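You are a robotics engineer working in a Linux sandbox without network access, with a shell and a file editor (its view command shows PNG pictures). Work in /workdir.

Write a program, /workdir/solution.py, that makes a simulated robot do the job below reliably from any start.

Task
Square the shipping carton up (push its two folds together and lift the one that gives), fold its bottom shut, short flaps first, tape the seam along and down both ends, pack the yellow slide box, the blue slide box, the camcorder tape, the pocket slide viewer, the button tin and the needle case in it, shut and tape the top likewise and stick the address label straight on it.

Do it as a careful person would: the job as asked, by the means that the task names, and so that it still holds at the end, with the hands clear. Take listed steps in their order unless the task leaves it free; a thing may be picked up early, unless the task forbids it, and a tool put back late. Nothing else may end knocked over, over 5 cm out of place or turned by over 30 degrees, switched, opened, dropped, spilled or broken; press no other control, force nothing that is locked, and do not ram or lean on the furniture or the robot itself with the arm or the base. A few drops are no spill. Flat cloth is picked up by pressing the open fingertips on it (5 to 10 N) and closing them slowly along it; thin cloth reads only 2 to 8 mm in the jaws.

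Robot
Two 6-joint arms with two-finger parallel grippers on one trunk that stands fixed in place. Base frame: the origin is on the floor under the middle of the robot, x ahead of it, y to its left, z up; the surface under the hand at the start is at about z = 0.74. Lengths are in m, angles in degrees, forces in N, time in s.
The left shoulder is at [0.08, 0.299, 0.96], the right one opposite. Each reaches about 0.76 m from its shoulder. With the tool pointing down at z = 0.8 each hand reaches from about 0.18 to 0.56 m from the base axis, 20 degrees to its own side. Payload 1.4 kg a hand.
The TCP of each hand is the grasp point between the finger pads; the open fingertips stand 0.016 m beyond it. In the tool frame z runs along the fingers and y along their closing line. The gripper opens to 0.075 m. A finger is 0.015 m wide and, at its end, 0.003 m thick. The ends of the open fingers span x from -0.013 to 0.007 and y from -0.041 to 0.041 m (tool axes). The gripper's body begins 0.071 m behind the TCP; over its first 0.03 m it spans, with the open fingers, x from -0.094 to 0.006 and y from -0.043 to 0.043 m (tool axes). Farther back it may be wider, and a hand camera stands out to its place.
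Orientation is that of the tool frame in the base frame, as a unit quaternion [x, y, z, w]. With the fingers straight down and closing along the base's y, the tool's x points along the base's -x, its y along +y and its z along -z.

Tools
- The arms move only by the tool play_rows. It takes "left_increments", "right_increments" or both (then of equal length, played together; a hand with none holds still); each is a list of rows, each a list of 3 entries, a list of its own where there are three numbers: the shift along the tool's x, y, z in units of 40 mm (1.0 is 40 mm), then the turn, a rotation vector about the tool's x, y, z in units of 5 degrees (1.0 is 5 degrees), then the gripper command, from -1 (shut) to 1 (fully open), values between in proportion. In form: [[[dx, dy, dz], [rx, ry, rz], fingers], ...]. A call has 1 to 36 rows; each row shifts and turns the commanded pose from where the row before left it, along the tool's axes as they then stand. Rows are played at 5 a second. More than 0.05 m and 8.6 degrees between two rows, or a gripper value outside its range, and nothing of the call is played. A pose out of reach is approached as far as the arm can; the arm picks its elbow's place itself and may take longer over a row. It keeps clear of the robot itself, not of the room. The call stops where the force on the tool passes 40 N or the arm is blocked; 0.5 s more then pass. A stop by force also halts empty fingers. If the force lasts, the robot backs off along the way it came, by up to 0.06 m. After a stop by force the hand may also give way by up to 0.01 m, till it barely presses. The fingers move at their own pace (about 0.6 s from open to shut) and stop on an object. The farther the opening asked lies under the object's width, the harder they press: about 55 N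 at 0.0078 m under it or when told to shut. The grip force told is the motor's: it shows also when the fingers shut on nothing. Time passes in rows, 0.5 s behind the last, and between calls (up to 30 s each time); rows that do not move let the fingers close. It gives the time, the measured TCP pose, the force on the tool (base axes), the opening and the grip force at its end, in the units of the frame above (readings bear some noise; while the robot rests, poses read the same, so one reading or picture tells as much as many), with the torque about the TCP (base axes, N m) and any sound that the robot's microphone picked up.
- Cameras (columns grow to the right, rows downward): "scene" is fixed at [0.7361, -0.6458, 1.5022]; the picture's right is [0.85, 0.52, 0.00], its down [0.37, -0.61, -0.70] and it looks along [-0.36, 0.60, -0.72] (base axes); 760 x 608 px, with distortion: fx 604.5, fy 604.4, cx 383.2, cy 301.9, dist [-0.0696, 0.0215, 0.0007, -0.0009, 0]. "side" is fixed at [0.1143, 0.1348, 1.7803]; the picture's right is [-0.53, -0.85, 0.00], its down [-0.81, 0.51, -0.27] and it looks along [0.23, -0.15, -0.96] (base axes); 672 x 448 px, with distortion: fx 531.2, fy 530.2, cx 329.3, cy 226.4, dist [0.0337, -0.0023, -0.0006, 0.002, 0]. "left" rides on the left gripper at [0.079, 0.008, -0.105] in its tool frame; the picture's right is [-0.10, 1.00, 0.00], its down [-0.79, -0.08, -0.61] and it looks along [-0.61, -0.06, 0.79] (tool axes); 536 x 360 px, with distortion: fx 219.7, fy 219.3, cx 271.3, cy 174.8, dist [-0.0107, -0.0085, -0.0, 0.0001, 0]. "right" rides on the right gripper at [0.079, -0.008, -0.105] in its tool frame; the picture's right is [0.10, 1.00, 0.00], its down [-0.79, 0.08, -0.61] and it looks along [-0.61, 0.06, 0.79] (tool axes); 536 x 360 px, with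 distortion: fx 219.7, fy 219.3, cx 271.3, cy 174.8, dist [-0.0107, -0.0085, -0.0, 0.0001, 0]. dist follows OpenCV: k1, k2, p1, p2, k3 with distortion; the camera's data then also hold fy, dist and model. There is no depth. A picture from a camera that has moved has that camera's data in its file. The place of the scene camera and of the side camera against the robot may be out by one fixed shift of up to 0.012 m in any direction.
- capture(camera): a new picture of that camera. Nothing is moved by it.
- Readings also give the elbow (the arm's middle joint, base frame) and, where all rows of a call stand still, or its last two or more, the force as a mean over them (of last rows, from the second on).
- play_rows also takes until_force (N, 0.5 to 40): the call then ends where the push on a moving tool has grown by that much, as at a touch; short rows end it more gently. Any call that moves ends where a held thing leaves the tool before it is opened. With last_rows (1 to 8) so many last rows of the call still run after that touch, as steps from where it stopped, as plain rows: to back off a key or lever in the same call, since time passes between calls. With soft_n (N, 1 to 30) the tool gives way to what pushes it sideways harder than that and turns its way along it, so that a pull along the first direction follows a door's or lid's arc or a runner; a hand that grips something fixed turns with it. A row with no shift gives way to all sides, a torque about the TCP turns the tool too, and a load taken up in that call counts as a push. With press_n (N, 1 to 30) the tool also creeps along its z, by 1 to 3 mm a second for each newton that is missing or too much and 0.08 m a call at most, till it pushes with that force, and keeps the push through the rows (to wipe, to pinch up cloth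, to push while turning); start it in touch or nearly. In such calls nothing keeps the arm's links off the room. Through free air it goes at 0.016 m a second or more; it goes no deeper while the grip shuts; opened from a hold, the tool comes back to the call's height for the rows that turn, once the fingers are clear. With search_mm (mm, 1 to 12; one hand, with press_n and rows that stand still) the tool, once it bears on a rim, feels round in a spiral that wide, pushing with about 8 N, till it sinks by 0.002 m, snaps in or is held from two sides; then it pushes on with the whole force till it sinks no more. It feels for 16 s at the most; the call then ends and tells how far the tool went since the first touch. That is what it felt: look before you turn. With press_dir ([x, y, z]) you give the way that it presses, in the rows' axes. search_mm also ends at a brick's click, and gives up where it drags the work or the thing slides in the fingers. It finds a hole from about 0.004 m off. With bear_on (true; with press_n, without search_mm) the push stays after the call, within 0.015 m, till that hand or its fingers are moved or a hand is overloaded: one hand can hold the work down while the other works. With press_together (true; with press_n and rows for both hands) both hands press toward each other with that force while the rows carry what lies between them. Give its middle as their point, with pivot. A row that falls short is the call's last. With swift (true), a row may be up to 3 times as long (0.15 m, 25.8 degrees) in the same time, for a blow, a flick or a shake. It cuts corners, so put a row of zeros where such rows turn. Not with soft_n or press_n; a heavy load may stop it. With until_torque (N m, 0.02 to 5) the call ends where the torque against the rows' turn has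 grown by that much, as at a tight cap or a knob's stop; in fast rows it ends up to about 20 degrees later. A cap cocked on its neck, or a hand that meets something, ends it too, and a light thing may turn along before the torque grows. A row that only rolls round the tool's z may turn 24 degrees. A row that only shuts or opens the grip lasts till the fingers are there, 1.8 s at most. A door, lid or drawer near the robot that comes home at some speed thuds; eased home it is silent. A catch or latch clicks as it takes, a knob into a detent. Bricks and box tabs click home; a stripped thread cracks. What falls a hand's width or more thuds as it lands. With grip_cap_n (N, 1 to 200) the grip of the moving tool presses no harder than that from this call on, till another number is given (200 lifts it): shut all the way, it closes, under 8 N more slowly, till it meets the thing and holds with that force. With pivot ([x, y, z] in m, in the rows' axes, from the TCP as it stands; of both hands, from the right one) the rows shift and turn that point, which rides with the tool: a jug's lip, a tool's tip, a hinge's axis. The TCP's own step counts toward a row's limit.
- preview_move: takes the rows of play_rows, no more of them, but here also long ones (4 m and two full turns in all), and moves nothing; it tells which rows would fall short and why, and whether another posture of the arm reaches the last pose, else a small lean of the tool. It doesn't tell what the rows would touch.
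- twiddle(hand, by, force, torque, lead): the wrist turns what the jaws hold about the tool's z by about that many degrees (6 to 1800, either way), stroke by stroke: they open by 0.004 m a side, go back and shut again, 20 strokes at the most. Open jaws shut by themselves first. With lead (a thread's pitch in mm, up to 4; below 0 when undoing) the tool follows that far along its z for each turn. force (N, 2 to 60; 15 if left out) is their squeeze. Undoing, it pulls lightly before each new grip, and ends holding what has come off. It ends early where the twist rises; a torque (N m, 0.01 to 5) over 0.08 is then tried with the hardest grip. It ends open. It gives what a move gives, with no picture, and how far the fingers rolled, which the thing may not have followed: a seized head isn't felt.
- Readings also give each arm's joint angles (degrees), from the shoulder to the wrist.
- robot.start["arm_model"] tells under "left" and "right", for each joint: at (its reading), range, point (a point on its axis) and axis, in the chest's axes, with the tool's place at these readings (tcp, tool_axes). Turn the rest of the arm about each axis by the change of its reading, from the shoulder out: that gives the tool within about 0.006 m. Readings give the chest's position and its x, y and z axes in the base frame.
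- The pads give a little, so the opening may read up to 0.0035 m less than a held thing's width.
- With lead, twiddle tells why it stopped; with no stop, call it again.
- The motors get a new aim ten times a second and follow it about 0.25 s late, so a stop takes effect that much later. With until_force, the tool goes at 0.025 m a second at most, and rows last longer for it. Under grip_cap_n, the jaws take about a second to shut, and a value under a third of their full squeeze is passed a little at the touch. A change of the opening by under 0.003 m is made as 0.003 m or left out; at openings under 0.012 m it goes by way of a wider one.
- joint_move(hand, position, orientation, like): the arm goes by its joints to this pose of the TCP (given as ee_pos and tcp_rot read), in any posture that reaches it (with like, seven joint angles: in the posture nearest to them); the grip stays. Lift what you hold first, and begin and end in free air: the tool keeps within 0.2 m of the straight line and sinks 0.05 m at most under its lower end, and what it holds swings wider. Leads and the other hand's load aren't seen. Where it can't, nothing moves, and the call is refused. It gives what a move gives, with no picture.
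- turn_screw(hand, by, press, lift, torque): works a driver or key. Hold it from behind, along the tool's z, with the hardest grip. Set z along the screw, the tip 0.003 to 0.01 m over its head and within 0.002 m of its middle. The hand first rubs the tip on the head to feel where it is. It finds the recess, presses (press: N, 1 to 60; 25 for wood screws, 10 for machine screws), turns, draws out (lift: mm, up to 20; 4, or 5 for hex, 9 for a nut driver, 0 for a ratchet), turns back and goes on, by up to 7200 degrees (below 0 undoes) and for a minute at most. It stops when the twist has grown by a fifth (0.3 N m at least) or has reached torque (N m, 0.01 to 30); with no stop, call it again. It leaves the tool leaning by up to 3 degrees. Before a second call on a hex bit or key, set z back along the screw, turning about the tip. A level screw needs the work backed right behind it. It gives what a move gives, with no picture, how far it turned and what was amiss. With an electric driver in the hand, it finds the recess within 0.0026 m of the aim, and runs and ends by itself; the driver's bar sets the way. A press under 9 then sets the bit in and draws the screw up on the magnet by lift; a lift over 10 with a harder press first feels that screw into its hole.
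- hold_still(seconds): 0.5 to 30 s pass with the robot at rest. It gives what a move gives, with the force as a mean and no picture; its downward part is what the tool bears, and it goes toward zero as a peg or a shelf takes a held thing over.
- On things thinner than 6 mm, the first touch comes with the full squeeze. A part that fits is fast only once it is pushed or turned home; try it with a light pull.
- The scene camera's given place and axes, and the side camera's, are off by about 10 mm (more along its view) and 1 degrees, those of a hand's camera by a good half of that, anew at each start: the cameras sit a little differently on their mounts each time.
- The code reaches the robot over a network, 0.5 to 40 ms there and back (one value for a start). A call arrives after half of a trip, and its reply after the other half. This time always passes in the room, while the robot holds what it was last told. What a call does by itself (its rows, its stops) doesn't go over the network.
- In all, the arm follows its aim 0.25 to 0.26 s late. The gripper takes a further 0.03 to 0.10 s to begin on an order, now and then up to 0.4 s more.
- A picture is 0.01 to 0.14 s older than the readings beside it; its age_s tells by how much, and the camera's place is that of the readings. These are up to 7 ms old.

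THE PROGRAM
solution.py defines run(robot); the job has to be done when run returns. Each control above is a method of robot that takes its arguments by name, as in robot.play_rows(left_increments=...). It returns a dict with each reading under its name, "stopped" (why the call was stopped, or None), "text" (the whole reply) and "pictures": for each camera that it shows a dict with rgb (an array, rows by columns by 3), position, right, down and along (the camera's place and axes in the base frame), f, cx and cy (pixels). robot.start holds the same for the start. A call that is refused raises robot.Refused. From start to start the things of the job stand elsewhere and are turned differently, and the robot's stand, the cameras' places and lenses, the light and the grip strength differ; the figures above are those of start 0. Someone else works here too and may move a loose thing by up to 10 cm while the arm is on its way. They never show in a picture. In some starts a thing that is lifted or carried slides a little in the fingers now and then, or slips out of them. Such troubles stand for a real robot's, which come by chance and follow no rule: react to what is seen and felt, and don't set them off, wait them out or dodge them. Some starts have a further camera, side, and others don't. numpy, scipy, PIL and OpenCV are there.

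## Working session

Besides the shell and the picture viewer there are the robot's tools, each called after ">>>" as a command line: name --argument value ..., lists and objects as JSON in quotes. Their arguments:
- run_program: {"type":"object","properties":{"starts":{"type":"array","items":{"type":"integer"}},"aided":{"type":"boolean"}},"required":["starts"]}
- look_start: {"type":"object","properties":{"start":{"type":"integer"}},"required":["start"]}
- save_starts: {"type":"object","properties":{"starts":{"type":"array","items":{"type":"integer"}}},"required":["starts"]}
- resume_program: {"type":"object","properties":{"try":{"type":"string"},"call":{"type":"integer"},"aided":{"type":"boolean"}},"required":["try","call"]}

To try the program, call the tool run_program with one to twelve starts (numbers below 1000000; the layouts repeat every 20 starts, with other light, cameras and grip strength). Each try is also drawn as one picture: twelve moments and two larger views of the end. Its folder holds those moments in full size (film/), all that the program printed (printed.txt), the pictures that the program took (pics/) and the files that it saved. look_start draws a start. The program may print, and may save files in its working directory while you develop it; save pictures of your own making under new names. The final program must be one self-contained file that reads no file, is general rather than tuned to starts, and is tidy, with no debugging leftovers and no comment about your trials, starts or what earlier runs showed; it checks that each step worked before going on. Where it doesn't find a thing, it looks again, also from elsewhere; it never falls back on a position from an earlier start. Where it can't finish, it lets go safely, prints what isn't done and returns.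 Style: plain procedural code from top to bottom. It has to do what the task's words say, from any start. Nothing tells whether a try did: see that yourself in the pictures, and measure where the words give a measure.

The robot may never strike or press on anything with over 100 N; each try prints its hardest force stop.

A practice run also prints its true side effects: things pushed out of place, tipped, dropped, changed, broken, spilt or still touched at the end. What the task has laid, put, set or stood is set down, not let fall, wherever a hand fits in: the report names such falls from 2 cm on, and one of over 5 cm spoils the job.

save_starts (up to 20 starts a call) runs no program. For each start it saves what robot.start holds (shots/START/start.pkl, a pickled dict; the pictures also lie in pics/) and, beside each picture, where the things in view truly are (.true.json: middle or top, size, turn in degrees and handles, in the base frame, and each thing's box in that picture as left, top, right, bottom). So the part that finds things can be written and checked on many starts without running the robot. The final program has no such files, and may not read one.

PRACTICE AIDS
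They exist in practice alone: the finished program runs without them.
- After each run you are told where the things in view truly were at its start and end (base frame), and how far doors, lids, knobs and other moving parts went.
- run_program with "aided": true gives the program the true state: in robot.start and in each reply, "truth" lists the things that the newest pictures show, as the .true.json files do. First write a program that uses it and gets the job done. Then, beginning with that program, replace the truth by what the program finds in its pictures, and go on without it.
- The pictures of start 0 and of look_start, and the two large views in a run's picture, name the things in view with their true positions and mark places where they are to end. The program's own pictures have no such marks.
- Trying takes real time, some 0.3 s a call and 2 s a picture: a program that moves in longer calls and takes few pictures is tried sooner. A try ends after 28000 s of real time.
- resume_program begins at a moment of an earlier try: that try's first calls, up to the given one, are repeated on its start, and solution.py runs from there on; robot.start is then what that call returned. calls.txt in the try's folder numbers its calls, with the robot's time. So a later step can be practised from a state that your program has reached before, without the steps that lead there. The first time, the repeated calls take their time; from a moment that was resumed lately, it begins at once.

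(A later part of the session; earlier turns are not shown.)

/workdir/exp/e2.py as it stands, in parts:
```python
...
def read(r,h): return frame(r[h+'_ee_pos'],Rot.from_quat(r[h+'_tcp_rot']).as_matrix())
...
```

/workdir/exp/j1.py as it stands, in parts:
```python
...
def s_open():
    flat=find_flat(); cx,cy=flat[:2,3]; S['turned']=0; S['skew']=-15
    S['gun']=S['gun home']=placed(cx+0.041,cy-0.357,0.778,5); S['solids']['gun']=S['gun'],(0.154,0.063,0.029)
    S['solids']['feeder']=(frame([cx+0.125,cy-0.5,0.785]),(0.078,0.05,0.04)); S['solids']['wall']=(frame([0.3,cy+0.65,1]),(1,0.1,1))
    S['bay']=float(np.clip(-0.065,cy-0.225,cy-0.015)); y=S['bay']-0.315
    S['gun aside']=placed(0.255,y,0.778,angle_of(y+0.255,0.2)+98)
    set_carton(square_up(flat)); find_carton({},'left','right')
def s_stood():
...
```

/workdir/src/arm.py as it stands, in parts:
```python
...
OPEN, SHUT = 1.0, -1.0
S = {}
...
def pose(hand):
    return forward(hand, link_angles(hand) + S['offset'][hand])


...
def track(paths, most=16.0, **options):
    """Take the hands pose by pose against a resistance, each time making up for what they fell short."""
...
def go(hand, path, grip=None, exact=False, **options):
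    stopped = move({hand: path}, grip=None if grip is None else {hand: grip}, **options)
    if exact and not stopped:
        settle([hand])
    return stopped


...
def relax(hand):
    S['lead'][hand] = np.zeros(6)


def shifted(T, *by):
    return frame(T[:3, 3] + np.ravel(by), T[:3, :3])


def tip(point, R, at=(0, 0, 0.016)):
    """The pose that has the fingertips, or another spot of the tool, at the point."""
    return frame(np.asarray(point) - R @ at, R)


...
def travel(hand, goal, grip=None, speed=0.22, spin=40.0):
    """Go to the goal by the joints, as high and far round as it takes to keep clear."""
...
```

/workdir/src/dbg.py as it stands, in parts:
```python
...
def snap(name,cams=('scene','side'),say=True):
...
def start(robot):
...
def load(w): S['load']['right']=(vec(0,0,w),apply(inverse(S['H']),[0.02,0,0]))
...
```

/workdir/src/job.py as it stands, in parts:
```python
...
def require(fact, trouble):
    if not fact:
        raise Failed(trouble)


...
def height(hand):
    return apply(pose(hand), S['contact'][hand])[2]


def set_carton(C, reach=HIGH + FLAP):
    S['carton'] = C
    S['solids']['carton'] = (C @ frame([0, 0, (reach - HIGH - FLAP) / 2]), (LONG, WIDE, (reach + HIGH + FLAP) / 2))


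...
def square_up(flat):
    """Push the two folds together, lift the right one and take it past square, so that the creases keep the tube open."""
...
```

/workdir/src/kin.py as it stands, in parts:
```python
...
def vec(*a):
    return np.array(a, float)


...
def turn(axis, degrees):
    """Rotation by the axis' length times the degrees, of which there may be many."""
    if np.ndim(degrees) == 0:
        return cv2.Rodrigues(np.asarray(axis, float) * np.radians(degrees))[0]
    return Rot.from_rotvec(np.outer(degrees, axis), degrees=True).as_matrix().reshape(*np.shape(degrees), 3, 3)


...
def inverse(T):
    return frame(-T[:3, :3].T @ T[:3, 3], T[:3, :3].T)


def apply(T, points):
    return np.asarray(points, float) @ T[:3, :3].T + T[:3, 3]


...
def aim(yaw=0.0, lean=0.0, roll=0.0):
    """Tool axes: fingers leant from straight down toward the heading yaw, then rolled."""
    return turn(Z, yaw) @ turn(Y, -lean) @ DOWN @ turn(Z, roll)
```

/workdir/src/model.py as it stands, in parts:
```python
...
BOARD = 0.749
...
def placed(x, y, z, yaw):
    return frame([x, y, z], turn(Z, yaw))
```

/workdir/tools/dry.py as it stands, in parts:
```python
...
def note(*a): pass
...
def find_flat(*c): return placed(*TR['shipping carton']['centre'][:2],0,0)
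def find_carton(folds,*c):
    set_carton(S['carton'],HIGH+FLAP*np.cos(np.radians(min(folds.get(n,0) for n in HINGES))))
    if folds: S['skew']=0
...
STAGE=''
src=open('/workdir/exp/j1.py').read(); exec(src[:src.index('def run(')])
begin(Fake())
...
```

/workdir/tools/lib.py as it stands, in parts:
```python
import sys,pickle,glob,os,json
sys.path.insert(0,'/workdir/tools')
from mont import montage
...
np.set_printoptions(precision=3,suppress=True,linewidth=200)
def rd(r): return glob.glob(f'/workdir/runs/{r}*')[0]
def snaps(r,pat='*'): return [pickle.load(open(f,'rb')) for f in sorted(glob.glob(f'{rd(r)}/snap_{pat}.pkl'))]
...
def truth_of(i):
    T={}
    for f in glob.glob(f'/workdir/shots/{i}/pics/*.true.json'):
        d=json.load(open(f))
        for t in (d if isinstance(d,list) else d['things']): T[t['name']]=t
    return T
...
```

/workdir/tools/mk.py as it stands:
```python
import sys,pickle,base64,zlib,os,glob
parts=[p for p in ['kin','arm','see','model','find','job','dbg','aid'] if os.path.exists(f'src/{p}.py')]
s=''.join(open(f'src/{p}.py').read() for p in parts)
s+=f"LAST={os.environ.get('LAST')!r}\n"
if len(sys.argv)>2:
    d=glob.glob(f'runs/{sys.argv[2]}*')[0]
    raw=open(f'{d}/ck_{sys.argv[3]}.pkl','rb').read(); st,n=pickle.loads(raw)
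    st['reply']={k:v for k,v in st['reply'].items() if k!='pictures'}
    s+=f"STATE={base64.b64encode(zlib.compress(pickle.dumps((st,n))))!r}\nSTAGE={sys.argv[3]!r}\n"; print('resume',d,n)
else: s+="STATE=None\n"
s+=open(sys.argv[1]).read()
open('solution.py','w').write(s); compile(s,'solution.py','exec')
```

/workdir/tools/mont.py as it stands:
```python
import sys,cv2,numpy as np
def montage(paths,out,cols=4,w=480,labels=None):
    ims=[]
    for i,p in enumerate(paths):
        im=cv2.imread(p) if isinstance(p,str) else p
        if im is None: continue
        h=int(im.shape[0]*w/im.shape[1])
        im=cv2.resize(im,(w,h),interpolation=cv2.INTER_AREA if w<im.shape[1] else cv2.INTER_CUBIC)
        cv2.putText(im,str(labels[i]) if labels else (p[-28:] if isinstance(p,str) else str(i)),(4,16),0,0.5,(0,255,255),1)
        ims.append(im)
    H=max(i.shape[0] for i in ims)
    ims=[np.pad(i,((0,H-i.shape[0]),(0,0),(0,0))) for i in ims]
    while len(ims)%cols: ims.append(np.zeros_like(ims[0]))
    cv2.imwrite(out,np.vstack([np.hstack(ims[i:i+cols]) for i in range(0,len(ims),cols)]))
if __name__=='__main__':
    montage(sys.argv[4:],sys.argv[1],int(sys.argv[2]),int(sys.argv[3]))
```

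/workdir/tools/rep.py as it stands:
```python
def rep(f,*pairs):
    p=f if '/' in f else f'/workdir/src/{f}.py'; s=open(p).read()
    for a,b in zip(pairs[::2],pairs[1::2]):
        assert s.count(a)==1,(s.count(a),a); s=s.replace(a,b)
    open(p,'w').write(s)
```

>>> resume_program --try "005_start14" --call 51 --aided true

```text
start 14: the program ran to its end; ended at 106 s after 42 calls; force stops 2, the hardest at 43 N; side effects: none; picture: runs/058_start14/film.png
truly, at the start (base frame, m): shipping carton middle [0.313, 0.042, 0.751], turned -90.0 degrees; yellow slide box middle [0.533, 0.291, 0.762], turned 116.0 degrees; shipping carton inside top [0.271, 0.042, 0.827], turned -90.0 degrees; blue slide box middle [0.485, 0.381, 0.764], turned 169.0 degrees; camcorder tape middle [0.336, 0.228, 0.758], turned 0.0 degrees; pocket slide viewer middle [0.231, 0.227, 0.766], turned -90.0 degrees; button tin middle [0.268, 0.307, 0.762], turned -74.0 degrees; needle case middle [0.345, 0.374, 0.759], turned 103.0 degrees; address label middle [0.421, -0.457, 0.824], turned -90.0 degrees; shipping carton back bottom flap middle [0.227, -0.108, 0.76], turned to 0.0 degrees (shut 90.0, open 0.0); shipping carton back wall middle [0.314, -0.107, 0.76], turned to 178.0 degrees (shut 90.0, open 0.0); shipping carton front bottom flap middle [0.226, 0.042, 0.751], turned to 0.0 degrees (shut 90.0, open 0.0); packing board middle [0.343, -0.062, 0.744], turned -90.0 degrees; shipping carton left bottom flap middle [0.23, 0.077, 0.757], turned to 0.0 degrees (shut 90.0, open 0.0); shipping carton left wall middle [0.312, 0.078, 0.757], turned to 2.0 degrees (shut 90.0, open 0.0); shipping carton right bottom flap middle [0.232, -0.143, 0.753],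 turned to -0.0 degrees (shut 90.0, open 0.0)
truly, at the end (base frame, m): shipping carton middle [0.363, 0.02, 0.751], turned -82.0 degrees; yellow slide box middle [0.533, 0.291, 0.762], turned 116.0 degrees; shipping carton inside top [0.321, 0.014, 0.827], turned -82.0 degrees; blue slide box middle [0.485, 0.381, 0.764], turned 169.0 degrees; camcorder tape middle [0.336, 0.228, 0.758], turned 0.0 degrees; pocket slide viewer middle [0.231, 0.227, 0.766], turned -90.0 degrees; button tin middle [0.268, 0.307, 0.762], turned -74.0 degrees; needle case middle [0.345, 0.374, 0.759], turned 103.0 degrees; address label middle [0.421, -0.457, 0.824], turned -90.0 degrees; shipping carton left wall middle [0.358, 0.054, 0.757], turned to 2.0 degrees (shut 90.0, open 0.0); shipping carton left bottom flap middle [0.276, 0.043, 0.757], turned to 0.2 degrees (shut 90.0, open 0.0); shipping carton left top flap middle [0.439, 0.066, 0.758], turned to -0.6 degrees (shut 90.0, open 0.0); red tape gun middle [0.354, -0.314, 0.778], turned 5.0 degrees; shipping carton front bottom flap middle [0.277, 0.008, 0.751], turned to -0.0 degrees (shut 90.0, open 0.0); shipping carton front top flap middle [0.448, 0.032, 0.751], turned to 0.6 degrees (shut 90.0, open 0.0); shipping carton back wall middle [0.384, -0.129, 0.76], turned to 178.0 degrees (shut 90.0, open 0.0)
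truly, parts that move: shipping carton back bottom flap turns from 90 (shut) to 0 (open) degrees: 0 at the start, 0 to 0 on the way, 0 at the end; shipping carton back wall turns from 90 (shut) to 0 (open) degrees: 178 at the start, 178 to 178 on the way, 178 at the end; shipping carton front bottom flap turns from 90 (shut) to 0 (open) degrees: 0 at the start, 0 to 0 on the way, -0 at the end; shipping carton left bottom flap turns from 90 (shut) to 0 (open) degrees: 0 at the start, 0 to 0.2 on the way, 0.2 at the end; shipping carton left wall turns from 90 (shut) to 0 (open) degrees: 2 at the start, 2 to 2 on the way, 2 at the end; shipping carton right bottom flap turns from 90 (shut) to 0 (open) degrees: -0 at the start, -0 to -0 on the way, -0 at the end; shipping carton right wall turns from 90 (shut) to 0 (open) degrees: 2 at the start, 2 to 2 on the way, 2 at the end; shipping carton right top flap turns from 90 (shut) to 0 (open) degrees: -0 at the start, -0 to -0 on the way, -0 at the end
314, 0.038, 0.752] -90.0 1 rw=2 rbf=0 lw=2 bw=178 bbf=0 lbf=0 rtf=0
      l [0.299 0.154 0.75 ] e[ 6 -2  1] f[  0 -22  -7] w0.0 r [ 0.286 -0.217  0.753] e[-7  2 -3] f[ 1 20  7] w75.2
5 a7 [0.314, 0.038, 0.755] -90.0 2 rw=2 rbf=0 lw=2 bw=178 bbf=0 lbf=0 rtf=0
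      l [0.299 0.154 0.75 ] e[ 6 -2  1] f[  0 -21  -7] w0.0 r [ 0.289 -0.217  0.765] e[-4  1 -1] f[ 1 19  6] w75.2
6 a12 [0.315, 0.038, 0.759] -90.0 4 rw=2 rbf=0 lw=2 bw=178 bbf=0 lbf=0 rtf=0
      l [0.299 0.154 0.75 ] e[ 6 -2  1] f[  0 -18  -7] w0.0 r [ 0.29  -0.216  0.776] e[-3  0 -2] f[ 1 16  7] w75.2
7 a20 [0.315, 0.038, 0.764] -90.0 7 rw=2 rbf=0 lw=2 bw=178 bbf=0 lbf=0 ltf=0
      l [0.299 0.155 0.75 ] e[ 6 -1  1] f[  0 -14  -6] w0.0 r [ 0.291 -0.215  0.795] e[-2 -5 -2] f[ 1 13  5] w75.2
8 a30 [0.315, 0.039, 0.771] -90.0 11 rw=2 lw=2 rbf=0 bw=178 bbf=0 lbf=0 ltf=0
      l [0.299 0.155 0.75 ] e[ 6 -1  1] f[  0 -10  -5] w0.0 r [ 0.292 -0.211  0.817] e[ -1 -12  -2] f[ 0 11  3] w75.2
9 a45 [0.332, 0.018, 0.794] -90.0 23 rw=2 bw=178 rbf=0 lw=2 bbf=0 lbf=0 rtf=0
      l [0.318 0.129 0.751] e[ 6 -5  2] f[ 0 -7 -2] w0.0 r [ 0.312 -0.189  0.85 ] e[0 7 2] f[0 4 2] w75.2
10 a65 [0.348, 0.007, 0.807] -88.0 31 rw=2 bw=178 rbf=0 lw=2 bbf=0 rtf=0 lbf=0
      l [0.331 0.111 0.75 ] e[-6  6  1] f[ 2 -7 -3] w0.0 r [ 0.337 -0.174  0.878] e[-1  9  2] f[ 0  2 -1] w75.2
11 a85 [0.359, 0.006, 0.812] -85.0 34 rw=2 bw=178 rbf=0 lw=2 bbf=0 rtf=0 lbf=0
      l [0.337 0.105 0.75 ] e[-26  29   1] f[  5 -16 -13] w0.0 r [ 0.367 -0.173  0.893] e[  4 -11   5] f[ 1  7 -8] w75.2
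12 a105 [0.365, 0.011, 0.816] -82.0 36 rw=2 bw=178 lw=2 rbf=0 rtf=0 bbf=0 btf=0
      l [0.337 0.105 0.75 ] e[-26  29   1] f[  6 -22 -16] w0.0 r [ 0.391 -0.171  0.908] e[ 28 -61  24] f[  2  16 -18] w75.2
  STOP 85 stopped in row 4 (right hand): the force on the tool passed its limit at 43 N (the readings are from after the stop); the commanded pose is now the measured one
13 a125 [0.367, 0.014, 0.818] -80.0 37 rw=2 bw=178 lw=2 rtf=0 rbf=0 btf=0 bbf=0
      l [0.334 0.106 0.751] e[0 0 0] f[0 0 0] w0.0 r [ 0.405 -0.173  0.91 ] e[0 0 0] f[0 0 0] w75.2
  STOP 88 stopped in row 10 (right hand): the force on the tool passed its limit at 41 N (the readings are from after the stop); the commanded pose is now the measured one
14 carton [0.363, 0.02, 0.751] -82.0 0 lw=2 lbf=0 ltf=0 fbf=0 ftf=0 rw=2 bw=178
    carton [ 0.373 -0.055  0.755] x [ 0.141 -0.99  -0.006] z [-0.99  -0.141 -0.   ] head -81.9 th 2 res 0.0028
    moved [-10.   3. -71.] 8.1
CHECK open 93 t 105.9
```

```bash
cd /workdir && cp exp/job_pin_version.py.txt src/job.py
cat > /tmp/p.py <<'EOF'
s=open('/workdir/src/job.py').read()
a=s.index("    def pin(x, z):"); b=s.index("    arc = [(a,")
new='''    def pin(x, z):
        return flat @ tip([x, -0.022, floor['left'] + z], slant, S['contact']['left'])

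    def pad(y, z, lean):
        return flat @ tip([0.111, y, floor['right'] + z], turn(X, lean) @ aim(), S['contact']['right'])

    def press(hand, T, force):
        go(hand, T, speed=0.03)
        go(hand, T, push={hand: -force * Z}, least=3)
        return height(hand)

    travel('left', pin(0.145, 0.04), SHUT)
    floor['left'] = press('left', pin(0.145, 0), 16)
    x = 0.141
    for edge in (0.118, 0.111, 0.104, 0.097):
        for x in np.linspace(x, edge, 5):
            track({'left': pin(x, 0.009)})
            print('sweep', round(x, 4), apply(inverse(flat) @ pose('left'), S['contact']['left']) - floor['left'] * Z)  #D
        rise = press('left', pin(edge - 0.002, 0.002), 16) - floor['left']
        print('rise', round(rise, 4), apply(inverse(flat) @ pose('left'), S['contact']['left']))  #D
        if 0.0018 < rise < 0.005:
            break
    require(0.0018 < rise < 0.005, 'the fingertips did not find the edge of the flat carton')
    travel('right', pad(-0.266, 0.07, 8), OPEN)
    go('right', pad(-0.266, 0.02, 8), speed=0.1, exact=True)
    floor['right'] = press('right', pad(-0.266, 0, 9), 4)
    print('floor', floor)  #D
    go('right', pad(-0.258, 0.002, 17), speed=0.03)
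    note('pin', 'left', 'right', 'scene')  #D
'''
open('/workdir/src/job.py','w').write(s[:a]+new+s[b:])
import sys; sys.path.insert(0,'/workdir/tools')
from rep import rep
rep('/workdir/exp/j1.py',"""    set_carton(square_up(flat)); find_carton({},'left','right')""","""    lift_fold(flat)
def s_tube():
    set_carton(push_folds(find_flat('left','right'))); find_carton({},'left','right')""")
rep('job',"go('left', pin(0.115, 0.003), least=3)","go('left', S['goal']['left'], least=3)")
EOF
python3 /tmp/p.py; python3 - <<'EOF'
exec(open('/workdir/tools/lib.py').read())
for i in range(20):
    T=truth_of(i); c=T['shipping carton']; st=pickle.load(open(f'/workdir/shots/{i}/start.pkl','rb'))
    print(i,c['centre'],c['yaw'],list(st['pictures']),np.round(st['pictures']['scene']['position'],2))
EOF
LAST=stood python3 tools/mk.py exp/j1.py
```

```text
0 [0.31, 0.005, 0.751] -90.0 ['scene', 'right', 'left', 'side'] [ 0.74 -0.65  1.5 ]
1 [0.305, 0.116, 0.751] -90.0 ['scene', 'right', 'left', 'side'] [ 0.8  -0.52  1.5 ]
2 [0.31, 0.105, 0.751] -90.0 ['scene', 'right', 'left', 'side'] [ 0.78 -0.49  1.49]
3 [0.309, 0.099, 0.751] -89.0 ['scene', 'right', 'left', 'side'] [ 0.8  -0.29  1.65]
4 [0.31, 0.155, 0.751] -90.0 ['scene', 'right', 'left', 'side'] [ 0.7  -0.35  1.68]
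5 [0.319, 0.183, 0.751] -91.0 ['scene', 'right', 'left', 'side'] [0.7  0.55 1.66]
6 [0.308, 0.104, 0.751] -90.0 ['scene', 'right', 'left', 'side'] [0.79 0.41 1.63]
7 [0.311, 0.124, 0.751] -89.0 ['scene', 'right', 'left', 'side'] [ 0.78 -0.38  1.62]
8 [0.314, -0.102, 0.751] -91.0 ['scene', 'right', 'left', 'side'] [ 0.08 -0.89  1.48]
9 [0.31, 0.06, 0.751] -91.0 ['scene', 'right', 'left', 'side'] [ 0.7  -0.57  1.58]
10 [0.308, 0.083, 0.751] -89.0 ['scene', 'right', 'left', 'side'] [ 0.81 -0.3   1.63]
11 [0.313, 0.074, 0.751] -90.0 ['scene', 'right', 'left', 'side'] [ 0.81 -0.33  1.66]
12 [0.309, 0.173, 0.751] -91.0 ['scene', 'right', 'left', 'side'] [0.8  0.56 1.61]
13 [0.306, 0.021, 0.751] -89.0 ['scene', 'right', 'left', 'side'] [0.8  0.14 1.66]
14 [0.313, 0.042, 0.751] -90.0 ['scene', 'right', 'left', 'side'] [0.79 0.29 1.67]
15 [0.31, 0.005, 0.751] -90.0 ['scene', 'right', 'left', 'side'] [ 0.18 -1.03  1.73]
16 [0.315, 0.114, 0.751] -90.0 ['scene', 'right', 'left', 'side'] [ 0.68 -0.63  1.47]
17 [0.306, 0.115, 0.751] -89.0 ['scene', 'right', 'left', 'side'] [ 0.81 -0.32  1.61]
18 [0.315, 0.006, 0.751] -90.0 ['scene', 'right', 'left', 'side'] [ 0.78 -0.57  1.52]
19 [0.31, 0.005, 0.751] -90.0 ['scene', 'right', 'left', 'side'] [ 0.73 -0.7   1.46]
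```

>>> run_program --starts '[14,8,1,9]' --aided true

```text
start 14: the program ran to its end; ended at 171 s after 120 calls; force stops 0; side effects: none; picture: runs/059_start14/film.png
truly, at the start (base frame, m): shipping carton middle [0.313, 0.042, 0.751], turned -90.0 degrees; yellow slide box middle [0.533, 0.291, 0.762], turned 116.0 degrees; shipping carton inside top [0.271, 0.042, 0.827], turned -90.0 degrees; blue slide box middle [0.485, 0.381, 0.764], turned 169.0 degrees; camcorder tape middle [0.336, 0.228, 0.758], turned 0.0 degrees; pocket slide viewer middle [0.231, 0.227, 0.766], turned -90.0 degrees; button tin middle [0.268, 0.307, 0.762], turned -74.0 degrees; needle case middle [0.345, 0.374, 0.759], turned 103.0 degrees; address label middle [0.421, -0.457, 0.824], turned -90.0 degrees; shipping carton back bottom flap middle [0.227, -0.108, 0.76], turned to 0.0 degrees (shut 90.0, open 0.0); shipping carton back wall middle [0.314, -0.107, 0.76], turned to 178.0 degrees (shut 90.0, open 0.0); shipping carton front bottom flap middle [0.226, 0.042, 0.751], turned to 0.0 degrees (shut 90.0, open 0.0); packing board middle [0.343, -0.062, 0.744], turned -90.0 degrees; shipping carton left bottom flap middle [0.23, 0.077, 0.757], turned to 0.0 degrees (shut 90.0, open 0.0); shipping carton left wall middle [0.312, 0.078, 0.757], turned to 2.0 degrees (shut 90.0, open 0.0); shipping carton right bottom flap middle [0.232, -0.143, 0.753], turned to -0.0 degrees (shut 90.0, open 0.0)
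truly, at the end (base frame, m): shipping carton middle [0.279, -0.093, 0.873], turned -63.0 degrees; yellow slide box middle [0.533, 0.29, 0.762], turned 116.0 degrees; shipping carton inside top [0.347, -0.058, 0.915], turned -63.0 degrees; blue slide box middle [0.485, 0.381, 0.764], turned 169.0 degrees; camcorder tape middle [0.336, 0.228, 0.758], turned 0.0 degrees; pocket slide viewer middle [0.231, 0.227, 0.766], turned -90.0 degrees; button tin middle [0.268, 0.307, 0.762], turned -74.0 degrees; needle case middle [0.345, 0.374, 0.759], turned 103.0 degrees; address label middle [0.421, -0.457, 0.824], turned -90.0 degrees; shipping carton back bottom flap middle [0.42, -0.032, 0.959], turned to -0.7 degrees (shut 90.0, open 0.0); shipping carton left bottom flap middle [0.298, 0.037, 0.955], turned to 0.0 degrees (shut 90.0, open 0.0); shipping carton back wall middle [0.419, -0.032, 0.873], turned to 93.6 degrees (shut 90.0, open 0.0); shipping carton front bottom flap middle [0.279, -0.093, 0.959], turned to 0.3 degrees (shut 90.0, open 0.0); shipping carton right bottom flap middle [0.399, -0.162, 0.955], turned to -0.0 degrees (shut 90.0, open 0.0); shipping carton left wall middle [0.298, 0.037, 0.873], turned to 86.4 degrees (shut 90.0, open 0.0); shipping carton right wall middle [0.4, -0.162, 0.873], turned to 86.4 degrees (shut 90.0, open 0.0)
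truly, parts that move: shipping carton back bottom flap turns from 90 (shut) to 0 (open) degrees: 0 at the start, -2.7 to 0 on the way, -0.7 at the end; shipping carton back wall turns from 90 (shut) to 0 (open) degrees: 178 at the start, 45 to 178 on the way, 93.6 at the end; shipping carton front bottom flap turns from 90 (shut) to 0 (open) degrees: 0 at the start, 0 to 0.3 on the way, 0.3 at the end; shipping carton left bottom flap turns from 90 (shut) to 0 (open) degrees: 0 at the start, 0 to 0 on the way, 0 at the end; shipping carton left wall turns from 90 (shut) to 0 (open) degrees: 2 at the start, 2 to 135 on the way, 86.4 at the end; shipping carton right bottom flap turns from 90 (shut) to 0 (open) degrees: -0 at the start, -0 to -0 on the way, -0 at the end; shipping carton right wall turns from 90 (shut) to 0 (open) degrees: 2 at the start, 2 to 135 on the way, 86.4 at the end; shipping carton left top flap turns from 90 (shut) to 0 (open) degrees: 0 at the start, 0 to 3.5 on the way, 1.3 at the end
(np.int64(5071), np.float64(0.27274979038859176), array([ 0.07 , -0.013, -0.057,  0.141,  0.075,  0.095, -0.096, -0.044]))
CHECK cal 51 t 66.9
0 flat [0.313, 0.042, 0.751] -90.0 0 rbf=0 rw=2 bbf=0 bw=178 rtf=0
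sweep 0.141 [ 0.141 -0.02   0.001]
sweep 0.1352 [ 0.134 -0.024  0.012]
sweep 0.1295 [ 0.129 -0.022  0.009]
sweep 0.1238 [ 0.124 -0.021  0.009]
sweep 0.118 [ 0.118 -0.022  0.01 ]
rise 0.0021 [ 0.12  -0.02   0.751]
floor {'left': np.float64(0.7492618332774443), 'right': np.float64(0.7482808865485028)}
1 pin [0.313, 0.042, 0.751] -90.0 0 ftf=0 rtf=0 ltf=0 btf=0 rw=2
      l [0.433 0.022 0.751] e[4 2 0] f[  0  -1 -16] w0.0 r [ 0.424 -0.212  0.75 ] e[0 4 0] f[0 0 1] w74.8
2 lifted None None None ftf=0 btf=-4 rtf=8 ltf=1 bw=125 rw=54 lw=54
      l [0.432 0.021 0.752] e[3 1 1] f[ -1  -5 -16] w0.0 r [ 0.422 -0.136  0.863] e[-2  7 -6] f[-1  4  3] w75.2
CHECK open 83 t 122.0
3 flat [0.313, 0.041, 0.751] -90.0 0 ltf=1 ftf=0 rtf=1 btf=-1 lw=18 rw=18
4 beside [0.313, 0.041, 0.751] -90.0 0 lw=18 rw=18 ltf=1 lbf=0 rbf=0 rtf=1
      l [0.313 0.166 0.753] e[0 1 1] f[ 0  0 -2] w0.0 r [ 0.312 -0.231  0.775] e[-1 -1  1] f[ 0  0 -2] w0.0
5 over [0.378, -0.057, 0.759] -90.0 5 lw=135 rw=135 ltf=3 rtf=1 rbf=0 lbf=0 bw=45
      l [0.381 0.08  0.751] e[-2  3  0] f[ 1 -4 -3] w0.0 r [ 0.383 -0.08   0.855] e[ 0 -9 -1] f[ 0  4 -2] w0.0
6 carton [0.375, -0.045, 0.751] -90.0 0 lw=91 ltf=1 lbf=0 bw=88 btf=-1 bbf=0 rw=91
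    carton [ 0.375 -0.043  0.828] x [-0.003 -1.    -0.002] z [-1.     0.003  0.   ] head -90.2 th 91 res 0.0021
    moved [-8. 16.  2.] -0.2
CHECK tube 107 t 150.7
  STOP 111 stopped in row 7 (left hand): the held thing left the tool; the commanded pose is now the measured one
7 tipped [0.387, -0.042, 0.797] -91.0 23 bbf=-2 bw=90 rbf=0 lbf=0 fbf=0 rw=89 lw=89 btf=-1
      l [ 0.357 -0.052  0.981] e[-2 -1 -5] f[1 0 0] w2.8 r [ 0.278 -0.301  1.056] e[ 1 -1  1] f[-2  0  4] w0.0
CHECK stood 120 t 170.7

start 8: the program crashed; ended at 123 s after 84 calls; force stops 0; side effects: keep carton left top is still touched; picture: runs/059_start8/film.png
truly, at the start (base frame, m): shipping carton middle [0.314, -0.102, 0.751], turned -91.0 degrees; yellow slide box middle [0.517, 0.117, 0.764], turned -166.0 degrees; shipping carton inside top [0.272, -0.101, 0.827], turned -91.0 degrees; blue slide box middle [0.434, 0.268, 0.761], turned -17.0 degrees; camcorder tape middle [0.327, 0.241, 0.758], turned 96.0 degrees; pocket slide viewer middle [0.238, 0.084, 0.766], turned -91.0 degrees; button tin middle [0.254, 0.169, 0.762], turned 1.0 degrees; needle case middle [0.334, 0.078, 0.759], turned 13.0 degrees; address label middle [0.409, -0.604, 0.824], turned -91.0 degrees; shipping carton back wall middle [0.311, -0.252, 0.76], turned to 178.0 degrees (shut 90.0, open 0.0); shipping carton back top flap middle [0.398, -0.254, 0.76], turned to 0.0 degrees (shut 90.0, open 0.0); packing board middle [0.342, -0.208, 0.744], turned -91.0 degrees; shipping carton right wall middle [0.311, -0.287, 0.753], turned to 2.0 degrees (shut 90.0, open 0.0); shipping carton right top flap middle [0.393, -0.289, 0.753], turned to -0.0 degrees (shut 90.0, open 0.0); shipping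 carton back bottom flap middle [0.225, -0.25, 0.76], turned to 0.0 degrees (shut 90.0, open 0.0); shipping carton front top flap middle [0.4, -0.104, 0.751], turned to 0.0 degrees (shut 90.0, open 0.0)
truly, at the end (base frame, m): shipping carton middle [0.309, -0.102, 0.751], turned -90.0 degrees; yellow slide box middle [0.517, 0.117, 0.764], turned -166.0 degrees; shipping carton inside top [0.267, -0.102, 0.828], turned -90.0 degrees; blue slide box middle [0.434, 0.269, 0.761], turned -17.0 degrees; camcorder tape middle [0.327, 0.241, 0.758], turned 96.0 degrees; pocket slide viewer middle [0.238, 0.084, 0.766], turned -91.0 degrees; button tin middle [0.254, 0.169, 0.762], turned 1.0 degrees; needle case middle [0.334, 0.078, 0.759], turned 13.0 degrees; address label middle [0.409, -0.604, 0.824], turned -91.0 degrees; shipping carton front top flap middle [0.395, -0.102, 0.751], turned to -0.0 degrees (shut 90.0, open 0.0); shipping carton left top flap middle [0.391, -0.067, 0.757], turned to 0.6 degrees (shut 90.0, open 0.0); packing board middle [0.342, -0.208, 0.744], turned -91.0 degrees; shipping carton left wall middle [0.309, -0.067, 0.757], turned to 2.0 degrees (shut 90.0, open 0.0); shipping carton back top flap middle [0.395, -0.252, 0.76], turned to 0.0 degrees (shut 90.0, open 0.0); shipping carton right top flap middle [0.391, -0.287, 0.753], turned to -0.0 degrees (shut 90.0, open 0.0); shipping carton back wall middle [0.309, -0.252, 0.76], turned to 178.0 degrees (shut 90.0, open 0.0)
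truly, parts that move: shipping carton back wall turns from 90 (shut) to 0 (open) degrees: 178 at the start, 178 to 178 on the way, 178 at the end; shipping carton back top flap turns from 90 (shut) to 0 (open) degrees: 0 at the start, 0 to 0 on the way, 0 at the end; shipping carton right wall turns from 90 (shut) to 0 (open) degrees: 2 at the start, 2 to 2 on the way, 2 at the end; shipping carton right top flap turns from 90 (shut) to 0 (open) degrees: -0 at the start, -0 to -0 on the way, -0 at the end; shipping carton back bottom flap turns from 90 (shut) to 0 (open) degrees: 0 at the start, 0 to 0 on the way, 0 at the end; shipping carton front top flap turns from 90 (shut) to 0 (open) degrees: 0 at the start, 0 to 0 on the way, -0 at the end; shipping carton right bottom flap turns from 90 (shut) to 0 (open) degrees: -0 at the start, -0 to -0 on the way, -0 at the end; shipping carton left top flap turns from 90 (shut) to 0 (open) degrees: 0 at the start, -0.1 to 0.6 on the way, 0.6 at the end
(np.int64(6948), np.float64(0.24744185915180683), array([ 0.28 ,  0.091, -0.505, -0.023,  0.326, -0.069, -0.694,  0.012]))
CHECK cal 51 t 66.9
0 flat [0.314, -0.102, 0.751] -91.0 0 bw=178 bbf=0 rbf=0 rw=2 btf=0 rtf=0
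sweep 0.141 [ 0.131 -0.021 -0.001]
sweep 0.1352 [ 0.14  -0.023  0.013]
sweep 0.1295 [ 0.132 -0.023  0.009]
sweep 0.1238 [ 0.127 -0.02   0.008]
sweep 0.118 [ 0.118 -0.021  0.01 ]
rise -0.0021 [ 0.116 -0.021  0.749]
sweep 0.118 [ 0.122 -0.023  0.016]
sweep 0.1162 [ 0.112 -0.018  0.001]
sweep 0.1145 [ 0.112 -0.02   0.003]
sweep 0.1128 [ 0.114 -0.023  0.011]
sweep 0.111 [ 0.113 -0.024  0.012]
rise -0.0016 [ 0.111 -0.022  0.75 ]
sweep 0.111 [ 0.112 -0.023  0.011]
sweep 0.1092 [ 0.107 -0.022  0.008]
sweep 0.1075 [ 0.107 -0.023  0.009]
sweep 0.1058 [ 0.106 -0.022  0.01 ]
sweep 0.104 [ 0.104 -0.022  0.008]
rise 0.0067 [ 0.105 -0.025  0.758]
sweep 0.104 [ 0.104 -0.024  0.017]
sweep 0.1022 [ 0.104 -0.023  0.014]
sweep 0.1005 [ 0.102 -0.021  0.008]
sweep 0.0988 [ 0.1   -0.022  0.008]
sweep 0.097 [ 0.099 -0.022  0.009]
rise 0.0076 [ 0.093 -0.025  0.759]
Traceback (most recent call last):
  File "solution.py", line 1138, in run
    globals()['s_'+n](); check(n)
    ~~~~~~~~~~~~~~~~~^^
  File "solution.py", line 1123, in s_open
    lift_fold(flat)
    ~~~~~~~~~^^^^^^
  File "solution.py", line 699, in lift_fold
    require(0.0018 < rise < 0.005, 'the fingertips did not find the edge of the flat carton')
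    ~~~~~~~^^^^^^^^^^^^^^^^^^^^^^^^^^^^^^^^^^^^^^^^^^^^^^^^^^^^^^^^^^^^^^^^^^^^^^^^^^^^^^^^^^
  File "solution.py", line 638, in require
    raise Failed(trouble)
<run_path>.Failed: the fingertips did not find the edge of the flat carton

start 1: the program ran to its end; ended at 189 s after 130 calls; force stops 0; side effects: none; picture: runs/059_start1/film.png
truly, at the start (base frame, m): shipping carton middle [0.305, 0.116, 0.751], turned -90.0 degrees; yellow slide box middle [0.44, 0.301, 0.764], turned 0.0 degrees; shipping carton inside top [0.263, 0.116, 0.827], turned -90.0 degrees; blue slide box middle [0.47, 0.415, 0.764], turned -111.0 degrees; camcorder tape middle [0.33, 0.301, 0.758], turned 0.0 degrees; pocket slide viewer middle [0.225, 0.301, 0.766], turned -90.0 degrees; button tin middle [0.225, 0.389, 0.762], turned -90.0 degrees; needle case middle [0.314, 0.428, 0.759], turned -31.0 degrees; address label middle [0.411, -0.384, 0.824], turned -90.0 degrees; shipping carton back wall middle [0.306, -0.034, 0.76], turned to 178.0 degrees (shut 90.0, open 0.0); shipping carton back bottom flap middle [0.219, -0.034, 0.76], turned to 0.0 degrees (shut 90.0, open 0.0); packing board middle [0.335, 0.011, 0.744], turned -90.0 degrees; shipping carton right wall middle [0.306, -0.069, 0.753], turned to 2.0 degrees (shut 90.0, open 0.0); shipping carton front bottom flap middle [0.219, 0.116, 0.751], turned to 0.0 degrees (shut 90.0, open 0.0); shipping carton right bottom flap middle [0.223, -0.069, 0.753], turned to -0.0 degrees (shut 90.0, open 0.0); shipping carton left wall middle [0.305, 0.151, 0.757], turned to 2.0 degrees (shut 90.0, open 0.0)
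truly, at the end (base frame, m): shipping carton middle [0.278, -0.025, 0.873], turned -64.0 degrees; yellow slide box middle [0.44, 0.301, 0.764], turned 0.0 degrees; shipping carton inside top [0.347, 0.009, 0.915], turned -64.0 degrees; blue slide box middle [0.47, 0.415, 0.764], turned -111.0 degrees; camcorder tape middle [0.33, 0.301, 0.758], turned 0.0 degrees; pocket slide viewer middle [0.225, 0.301, 0.766], turned -90.0 degrees; button tin middle [0.225, 0.389, 0.762], turned -90.0 degrees; needle case middle [0.314, 0.428, 0.759], turned -31.0 degrees; address label middle [0.411, -0.384, 0.824], turned -90.0 degrees; shipping carton back bottom flap middle [0.422, 0.032, 0.959], turned to -0.8 degrees (shut 90.0, open 0.0); shipping carton left bottom flap middle [0.301, 0.104, 0.955], turned to 0.0 degrees (shut 90.0, open 0.0); shipping carton back wall middle [0.421, 0.032, 0.873], turned to 94.6 degrees (shut 90.0, open 0.0); shipping carton front bottom flap middle [0.279, -0.025, 0.959], turned to 0.4 degrees (shut 90.0, open 0.0); shipping carton right bottom flap middle [0.399, -0.097, 0.955], turned to -0.0 degrees (shut 90.0, open 0.0); shipping carton left wall middle [0.301, 0.104, 0.873], turned to 85.4 degrees (shut 90.0, open 0.0); shipping carton right wall middle [0.399, -0.097, 0.873], turned to 85.4 degrees (shut 90.0, open 0.0)
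truly, parts that move: shipping carton back wall turns from 90 (shut) to 0 (open) degrees: 178 at the start, 78.1 to 178 on the way, 94.6 at the end; shipping carton back bottom flap turns from 90 (shut) to 0 (open) degrees: 0 at the start, -3.8 to 0 on the way, -0.8 at the end; shipping carton right wall turns from 90 (shut) to 0 (open) degrees: 2 at the start, 2 to 133.1 on the way, 85.4 at the end; shipping carton front bottom flap turns from 90 (shut) to 0 (open) degrees: 0 at the start, 0 to 0.4 on the way, 0.4 at the end; shipping carton right bottom flap turns from 90 (shut) to 0 (open) degrees: -0 at the start, -0 to -0 on the way, -0 at the end; shipping carton left wall turns from 90 (shut) to 0 (open) degrees: 2 at the start, 2 to 133.1 on the way, 85.4 at the end; shipping carton left bottom flap turns from 90 (shut) to 0 (open) degrees: 0 at the start, 0 to 0 on the way, 0 at the end; shipping carton left top flap turns from 90 (shut) to 0 (open) degrees: 0 at the start, 0 to 4.3 on the way, 1.4 at the end
(np.int64(7648), np.float64(0.2281233184860109), array([ 0.093, -0.118, -0.299,  0.146, -0.219, -0.155, -0.019,  0.163]))
CHECK cal 51 t 68.8
0 flat [0.305, 0.116, 0.751] -90.0 0 lw=2 lbf=0 ltf=0 fbf=0 ftf=0
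sweep 0.141 [ 0.138 -0.019  0.003]
sweep 0.1352 [ 0.135 -0.022  0.01 ]
sweep 0.1295 [ 0.13  -0.023  0.01 ]
sweep 0.1238 [ 0.123 -0.023  0.008]
sweep 0.118 [ 0.118 -0.022  0.009]
rise 0.0018 [ 0.117 -0.021  0.748]
sweep 0.118 [ 0.115 -0.022  0.009]
sweep 0.1162 [ 0.118 -0.022  0.009]
sweep 0.1145 [ 0.115 -0.022  0.008]
sweep 0.1128 [ 0.114 -0.022  0.008]
sweep 0.111 [ 0.113 -0.022  0.01 ]
rise 0.0021 [ 0.111 -0.021  0.749]
floor {'left': np.float64(0.7464656400973865), 'right': np.float64(0.7469358015274161)}
1 pin None None None ftf=0 rtf=0 ltf=0 btf=0 rw=2 lw=2
      l [0.416 0.095 0.749] e[2 1 0] f[  0  -1 -16] w0.0 r [ 0.422 -0.14   0.751] e[6 2 2] f[ 0 -1  3] w75.0
2 lifted None None None ftf=0 btf=-4 rtf=1 ltf=1 bw=127 rw=52 lw=52
      l [0.416 0.095 0.749] e[2 1 0] f[ -1  -6 -15] w0.0 r [ 0.421 -0.067  0.874] e[5 2 5] f[-1  6  0] w75.0
CHECK open 95 t 140.3
3 flat [0.3, 0.116, 0.751] -89.0 0 ftf=0 ltf=1 rtf=1 btf=-1 rw=16 lw=16
4 beside [0.3, 0.116, 0.751] -89.0 0 lw=16 rw=16 ltf=1 lbf=0 rbf=0 rtf=1
      l [0.297 0.24  0.752] e[-1  0  0] f[ 0  0 -3] w0.0 r [ 0.303 -0.154  0.774] e[-1  0  0] f[ 0  0 -4] w0.0
5 over [0.367, -0.014, 0.759] -89.0 4 rw=133 lw=133 ltf=4 rtf=1 rbf=0 lbf=0
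      l [0.369 0.122 0.749] e[-1  5 -2] f[ 0 -5 -4] w0.0 r [ 0.37  -0.04   0.852] e[-2 -9 -5] f[ 0  4 -2] w0.0
6 carton [0.364, -0.003, 0.751] -90.0 0 lw=88 ltf=1 lbf=0 bw=91 btf=-1 bbf=0
    carton [ 0.364 -0.004  0.828] x [ 0.003 -1.     0.   ] z [-1.    -0.003  0.   ] head -89.9 th 88 res 0.0022
    moved [-8. 15.  2.] -0.9
CHECK tube 117 t 168.1
  STOP 121 stopped in row 4 (left hand): the held thing left the tool; the commanded pose is now the measured one
7 tipped [0.373, 0.002, 0.8] -91.0 24 bbf=-1 bw=93 rbf=0 lbf=0 rw=86 fbf=0 lw=86
      l [ 0.345 -0.016  0.981] e[-3  0 -5] f[ 2 -1  0] w2.7 r [ 0.277 -0.299  1.055] e[0 1 0] f[-2  0  3] w0.0
CHECK stood 130 t 188.8

start 9: the program crashed; ended at 124 s after 84 calls; force stops 0; side effects: keep board is still touched; keep carton front top is still touched; picture: runs/059_start9/film.png
truly, at the start (base frame, m): shipping carton middle [0.31, 0.06, 0.751], turned -91.0 degrees; yellow slide box middle [0.472, 0.221, 0.764], turned -101.0 degrees; shipping carton inside top [0.268, 0.06, 0.827], turned -91.0 degrees; blue slide box middle [0.51, 0.383, 0.764], turned -109.0 degrees; camcorder tape middle [0.323, 0.24, 0.758], turned 172.0 degrees; pocket slide viewer middle [0.232, 0.246, 0.766], turned -91.0 degrees; button tin middle [0.234, 0.334, 0.762], turned -91.0 degrees; needle case middle [0.332, 0.409, 0.759], turned -121.0 degrees; address label middle [0.408, -0.441, 0.824], turned -91.0 degrees; shipping carton back bottom flap middle [0.222, -0.089, 0.76], turned to 0.0 degrees (shut 90.0, open 0.0); shipping carton back wall middle [0.308, -0.09, 0.76], turned to 178.0 degrees (shut 90.0, open 0.0); shipping carton front bottom flap middle [0.224, 0.061, 0.751], turned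 to 0.0 degrees (shut 90.0, open 0.0); shipping carton left bottom flap middle [0.228, 0.096, 0.757], turned to 0.0 degrees (shut 90.0, open 0.0); shipping carton left wall middle [0.31, 0.095, 0.757], turned to 2.0 degrees (shut 90.0, open 0.0); packing board middle [0.339, -0.045, 0.744], turned -91.0 degrees; shipping carton right bottom flap middle [0.225, -0.124, 0.753], turned to -0.0 degrees (shut 90.0, open 0.0)
truly, at the end (base frame, m): shipping carton middle [0.281, 0.059, 0.751], turned -87.0 degrees; yellow slide box middle [0.472, 0.221, 0.764], turned -101.0 degrees; shipping carton inside top [0.239, 0.057, 0.827], turned -87.0 degrees; blue slide box middle [0.51, 0.383, 0.764], turned -109.0 degrees; camcorder tape middle [0.323, 0.24, 0.758], turned 172.0 degrees; pocket slide viewer middle [0.232, 0.246, 0.766], turned -91.0 degrees; button tin middle [0.234, 0.334, 0.762], turned -91.0 degrees; needle case middle [0.332, 0.409, 0.759], turned -121.0 degrees; address label middle [0.408, -0.441, 0.824], turned -91.0 degrees; shipping carton front top flap middle [0.367, 0.064, 0.751], turned to -0.0 degrees (shut 90.0, open 0.0); shipping carton left top flap middle [0.361, 0.099, 0.757], turned to 0.0 degrees (shut 90.0, open 0.0); packing board middle [0.339, -0.045, 0.744], turned -91.0 degrees; shipping carton back top flap middle [0.375, -0.086, 0.76], turned to 0.5 degrees (shut 90.0, open 0.0); shipping carton right top flap middle [0.373, -0.121, 0.753], turned to -0.1 degrees (shut 90.0, open 0.0); shipping carton left wall middle [0.279, 0.094, 0.757], turned to 2.0 degrees (shut 90.0, open 0.0); shipping carton back wall middle [0.289, -0.091, 0.76], turned to 178.0 degrees (shut 90.0, open 0.0)
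truly, parts that move: shipping carton back bottom flap turns from 90 (shut) to 0 (open) degrees: 0 at the start, 0 to 0 on the way, 0 at the end; shipping carton back wall turns from 90 (shut) to 0 (open) degrees: 178 at the start, 178 to 178 on the way, 178 at the end; shipping carton front bottom flap turns from 90 (shut) to 0 (open) degrees: 0 at the start, 0 to 0 on the way, 0 at the end; shipping carton left bottom flap turns from 90 (shut) to 0 (open) degrees: 0 at the start, 0 to 0 on the way, 0 at the end; shipping carton left wall turns from 90 (shut) to 0 (open) degrees: 2 at the start, 2 to 2 on the way, 2 at the end; shipping carton right bottom flap turns from 90 (shut) to 0 (open) degrees: -0 at the start, -0 to -0 on the way, -0 at the end; shipping carton right wall turns from 90 (shut) to 0 (open) degrees: 2 at the start, 2 to 2 on the way, 2 at the end; shipping carton left top flap turns from 90 (shut) to 0 (open) degrees: 0 at the start, 0 to 0 on the way, 0 at the end
(np.int64(5951), np.float64(0.3368885228564525), array([ 0.164, -0.112, -0.086,  0.028,  0.593,  0.125, -0.525,  0.05 ]))
CHECK cal 51 t 67.6
0 flat [0.31, 0.06, 0.751] -91.0 0 lbf=0 lw=2 rw=2 rbf=0 bw=178
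sweep 0.141 [ 0.141 -0.019  0.001]
sweep 0.1352 [ 0.135 -0.021  0.011]
sweep 0.1295 [ 0.128 -0.021  0.009]
sweep 0.1238 [ 0.123 -0.025  0.01 ]
sweep 0.118 [ 0.12  -0.024  0.009]
rise 0.0006 [ 0.117 -0.022  0.744]
sweep 0.118 [ 0.113 -0.022  0.009]
sweep 0.1162 [ 0.114 -0.023  0.008]
sweep 0.1145 [ 0.116 -0.023  0.008]
sweep 0.1128 [ 0.116 -0.022  0.009]
sweep 0.111 [ 0.113 -0.022  0.01 ]
rise 0.0009 [ 0.11  -0.02   0.744]
sweep 0.111 [ 0.112 -0.021  0.012]
sweep 0.1092 [ 0.107 -0.02   0.007]
sweep 0.1075 [ 0.107 -0.02   0.006]
sweep 0.1058 [ 0.107 -0.022  0.009]
sweep 0.104 [ 0.107 -0.024  0.012]
rise 0.0009 [ 0.103 -0.019  0.744]
sweep 0.104 [ 0.097 -0.018  0.008]
sweep 0.1022 [ 0.104 -0.021  0.011]
sweep 0.1005 [ 0.104 -0.023  0.011]
sweep 0.0988 [ 0.098 -0.023  0.007]
sweep 0.097 [ 0.097 -0.022  0.007]
rise 0.0013 [ 0.097 -0.021  0.744]
Traceback (most recent call last):
  File "solution.py", line 1138, in run
    globals()['s_'+n](); check(n)
    ~~~~~~~~~~~~~~~~~^^
  File "solution.py", line 1123, in s_open
    lift_fold(flat)
    ~~~~~~~~~^^^^^^
  File "solution.py", line 699, in lift_fold
    require(0.0018 < rise < 0.005, 'the fingertips did not find the edge of the flat carton')
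    ~~~~~~~^^^^^^^^^^^^^^^^^^^^^^^^^^^^^^^^^^^^^^^^^^^^^^^^^^^^^^^^^^^^^^^^^^^^^^^^^^^^^^^^^^
  File "solution.py", line 638, in require
    raise Failed(trouble)
<run_path>.Failed: the fingertips did not find the edge of the flat carton
```

```bash
cd /workdir
cat > /tmp/p.py <<'EOF'
import sys; sys.path.insert(0,'/workdir/tools')
from rep import rep
rep('dbg',"class Counter:","""say=print
def print(*a):
    with open('log.txt','a') as f: say(*a,file=f)
class Counter:""")
EOF
python3 /tmp/p.py; cat > exp/e35.py <<'EOF'
def run(robot):
    start(robot); S['contact']['left']=vec(0.006,0.003,0.016)
    flat=find_flat()
    slant = turn(X, -np.interp(flat[1, 3], [-0.1, 0.08], [48, 25])) @ aim(0, -8)
    floor=BOARD
    def pin(x, z): return flat @ tip([x, -0.022, floor + z], slant, S['contact']['left'])
    def at(): return ((apply(inverse(flat) @ pose('left'), S['contact']['left'])-floor*Z)*1000).round(1)
    def land(x):
        relax('left')
        go('left',[shifted(S['goal']['left'],0.01,0,0.025),pin(x+0.035,0.035)],speed=0.1)
        go('left',pin(x+0.015,0.015),speed=0.04); a=at()
        miss=S['goal']['left'][:3,3]-pose('left')[:3,3]
        T=shifted(pin(x-0.003,-0.003),miss)
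        go('left',T,speed=0.04); b=at()
        go('left',T,push={'left':[-1.5,0,-6]},least=2); c=at()
        go('left',T,push={'left':[-3,0,-16]},least=2); print(x,a,b,c,at())
        return height('left')
    travel('left', pin(0.145, 0.04), SHUT)
    floor=land(0.14); land(0.14)
    for x in (0.120,0.117,0.114,0.111,0.108,0.114,0.114):
        land(x); p=apply(pose('left'), S['contact']['left'])
        T=snap('x',['scene','side','left','right'],say=False); c=T.get('shipping carton')
        if c:
            flat=placed(*c['centre'][:2],0,c['yaw']+90); print('    carton',c['centre'],c['yaw'],'tip rel',at())
    go('left',S['goal']['left'],least=3); go('left',pin(0.14,0.05))
EOF
sed -i "s#d=glob.glob(f'runs/{sys.argv\[2\]}\*')\[0\]#d=(glob.glob(f'runs/{sys.argv[2]}')+glob.glob(f'runs/{sys.argv[2]}*'))[0]#" tools/mk.py; sed -i "s#def rd(r): return glob.glob(f'/workdir/runs/{r}\*')\[0\]#def rd(r): return (glob.glob(f'/workdir/runs/{r}')+glob.glob(f'/workdir/runs/{r}*'))[0]#" tools/lib.py; python3 tools/mk.py exp/e35.py 059_start9 cal
```

```text
resume runs/059_start9 51
```

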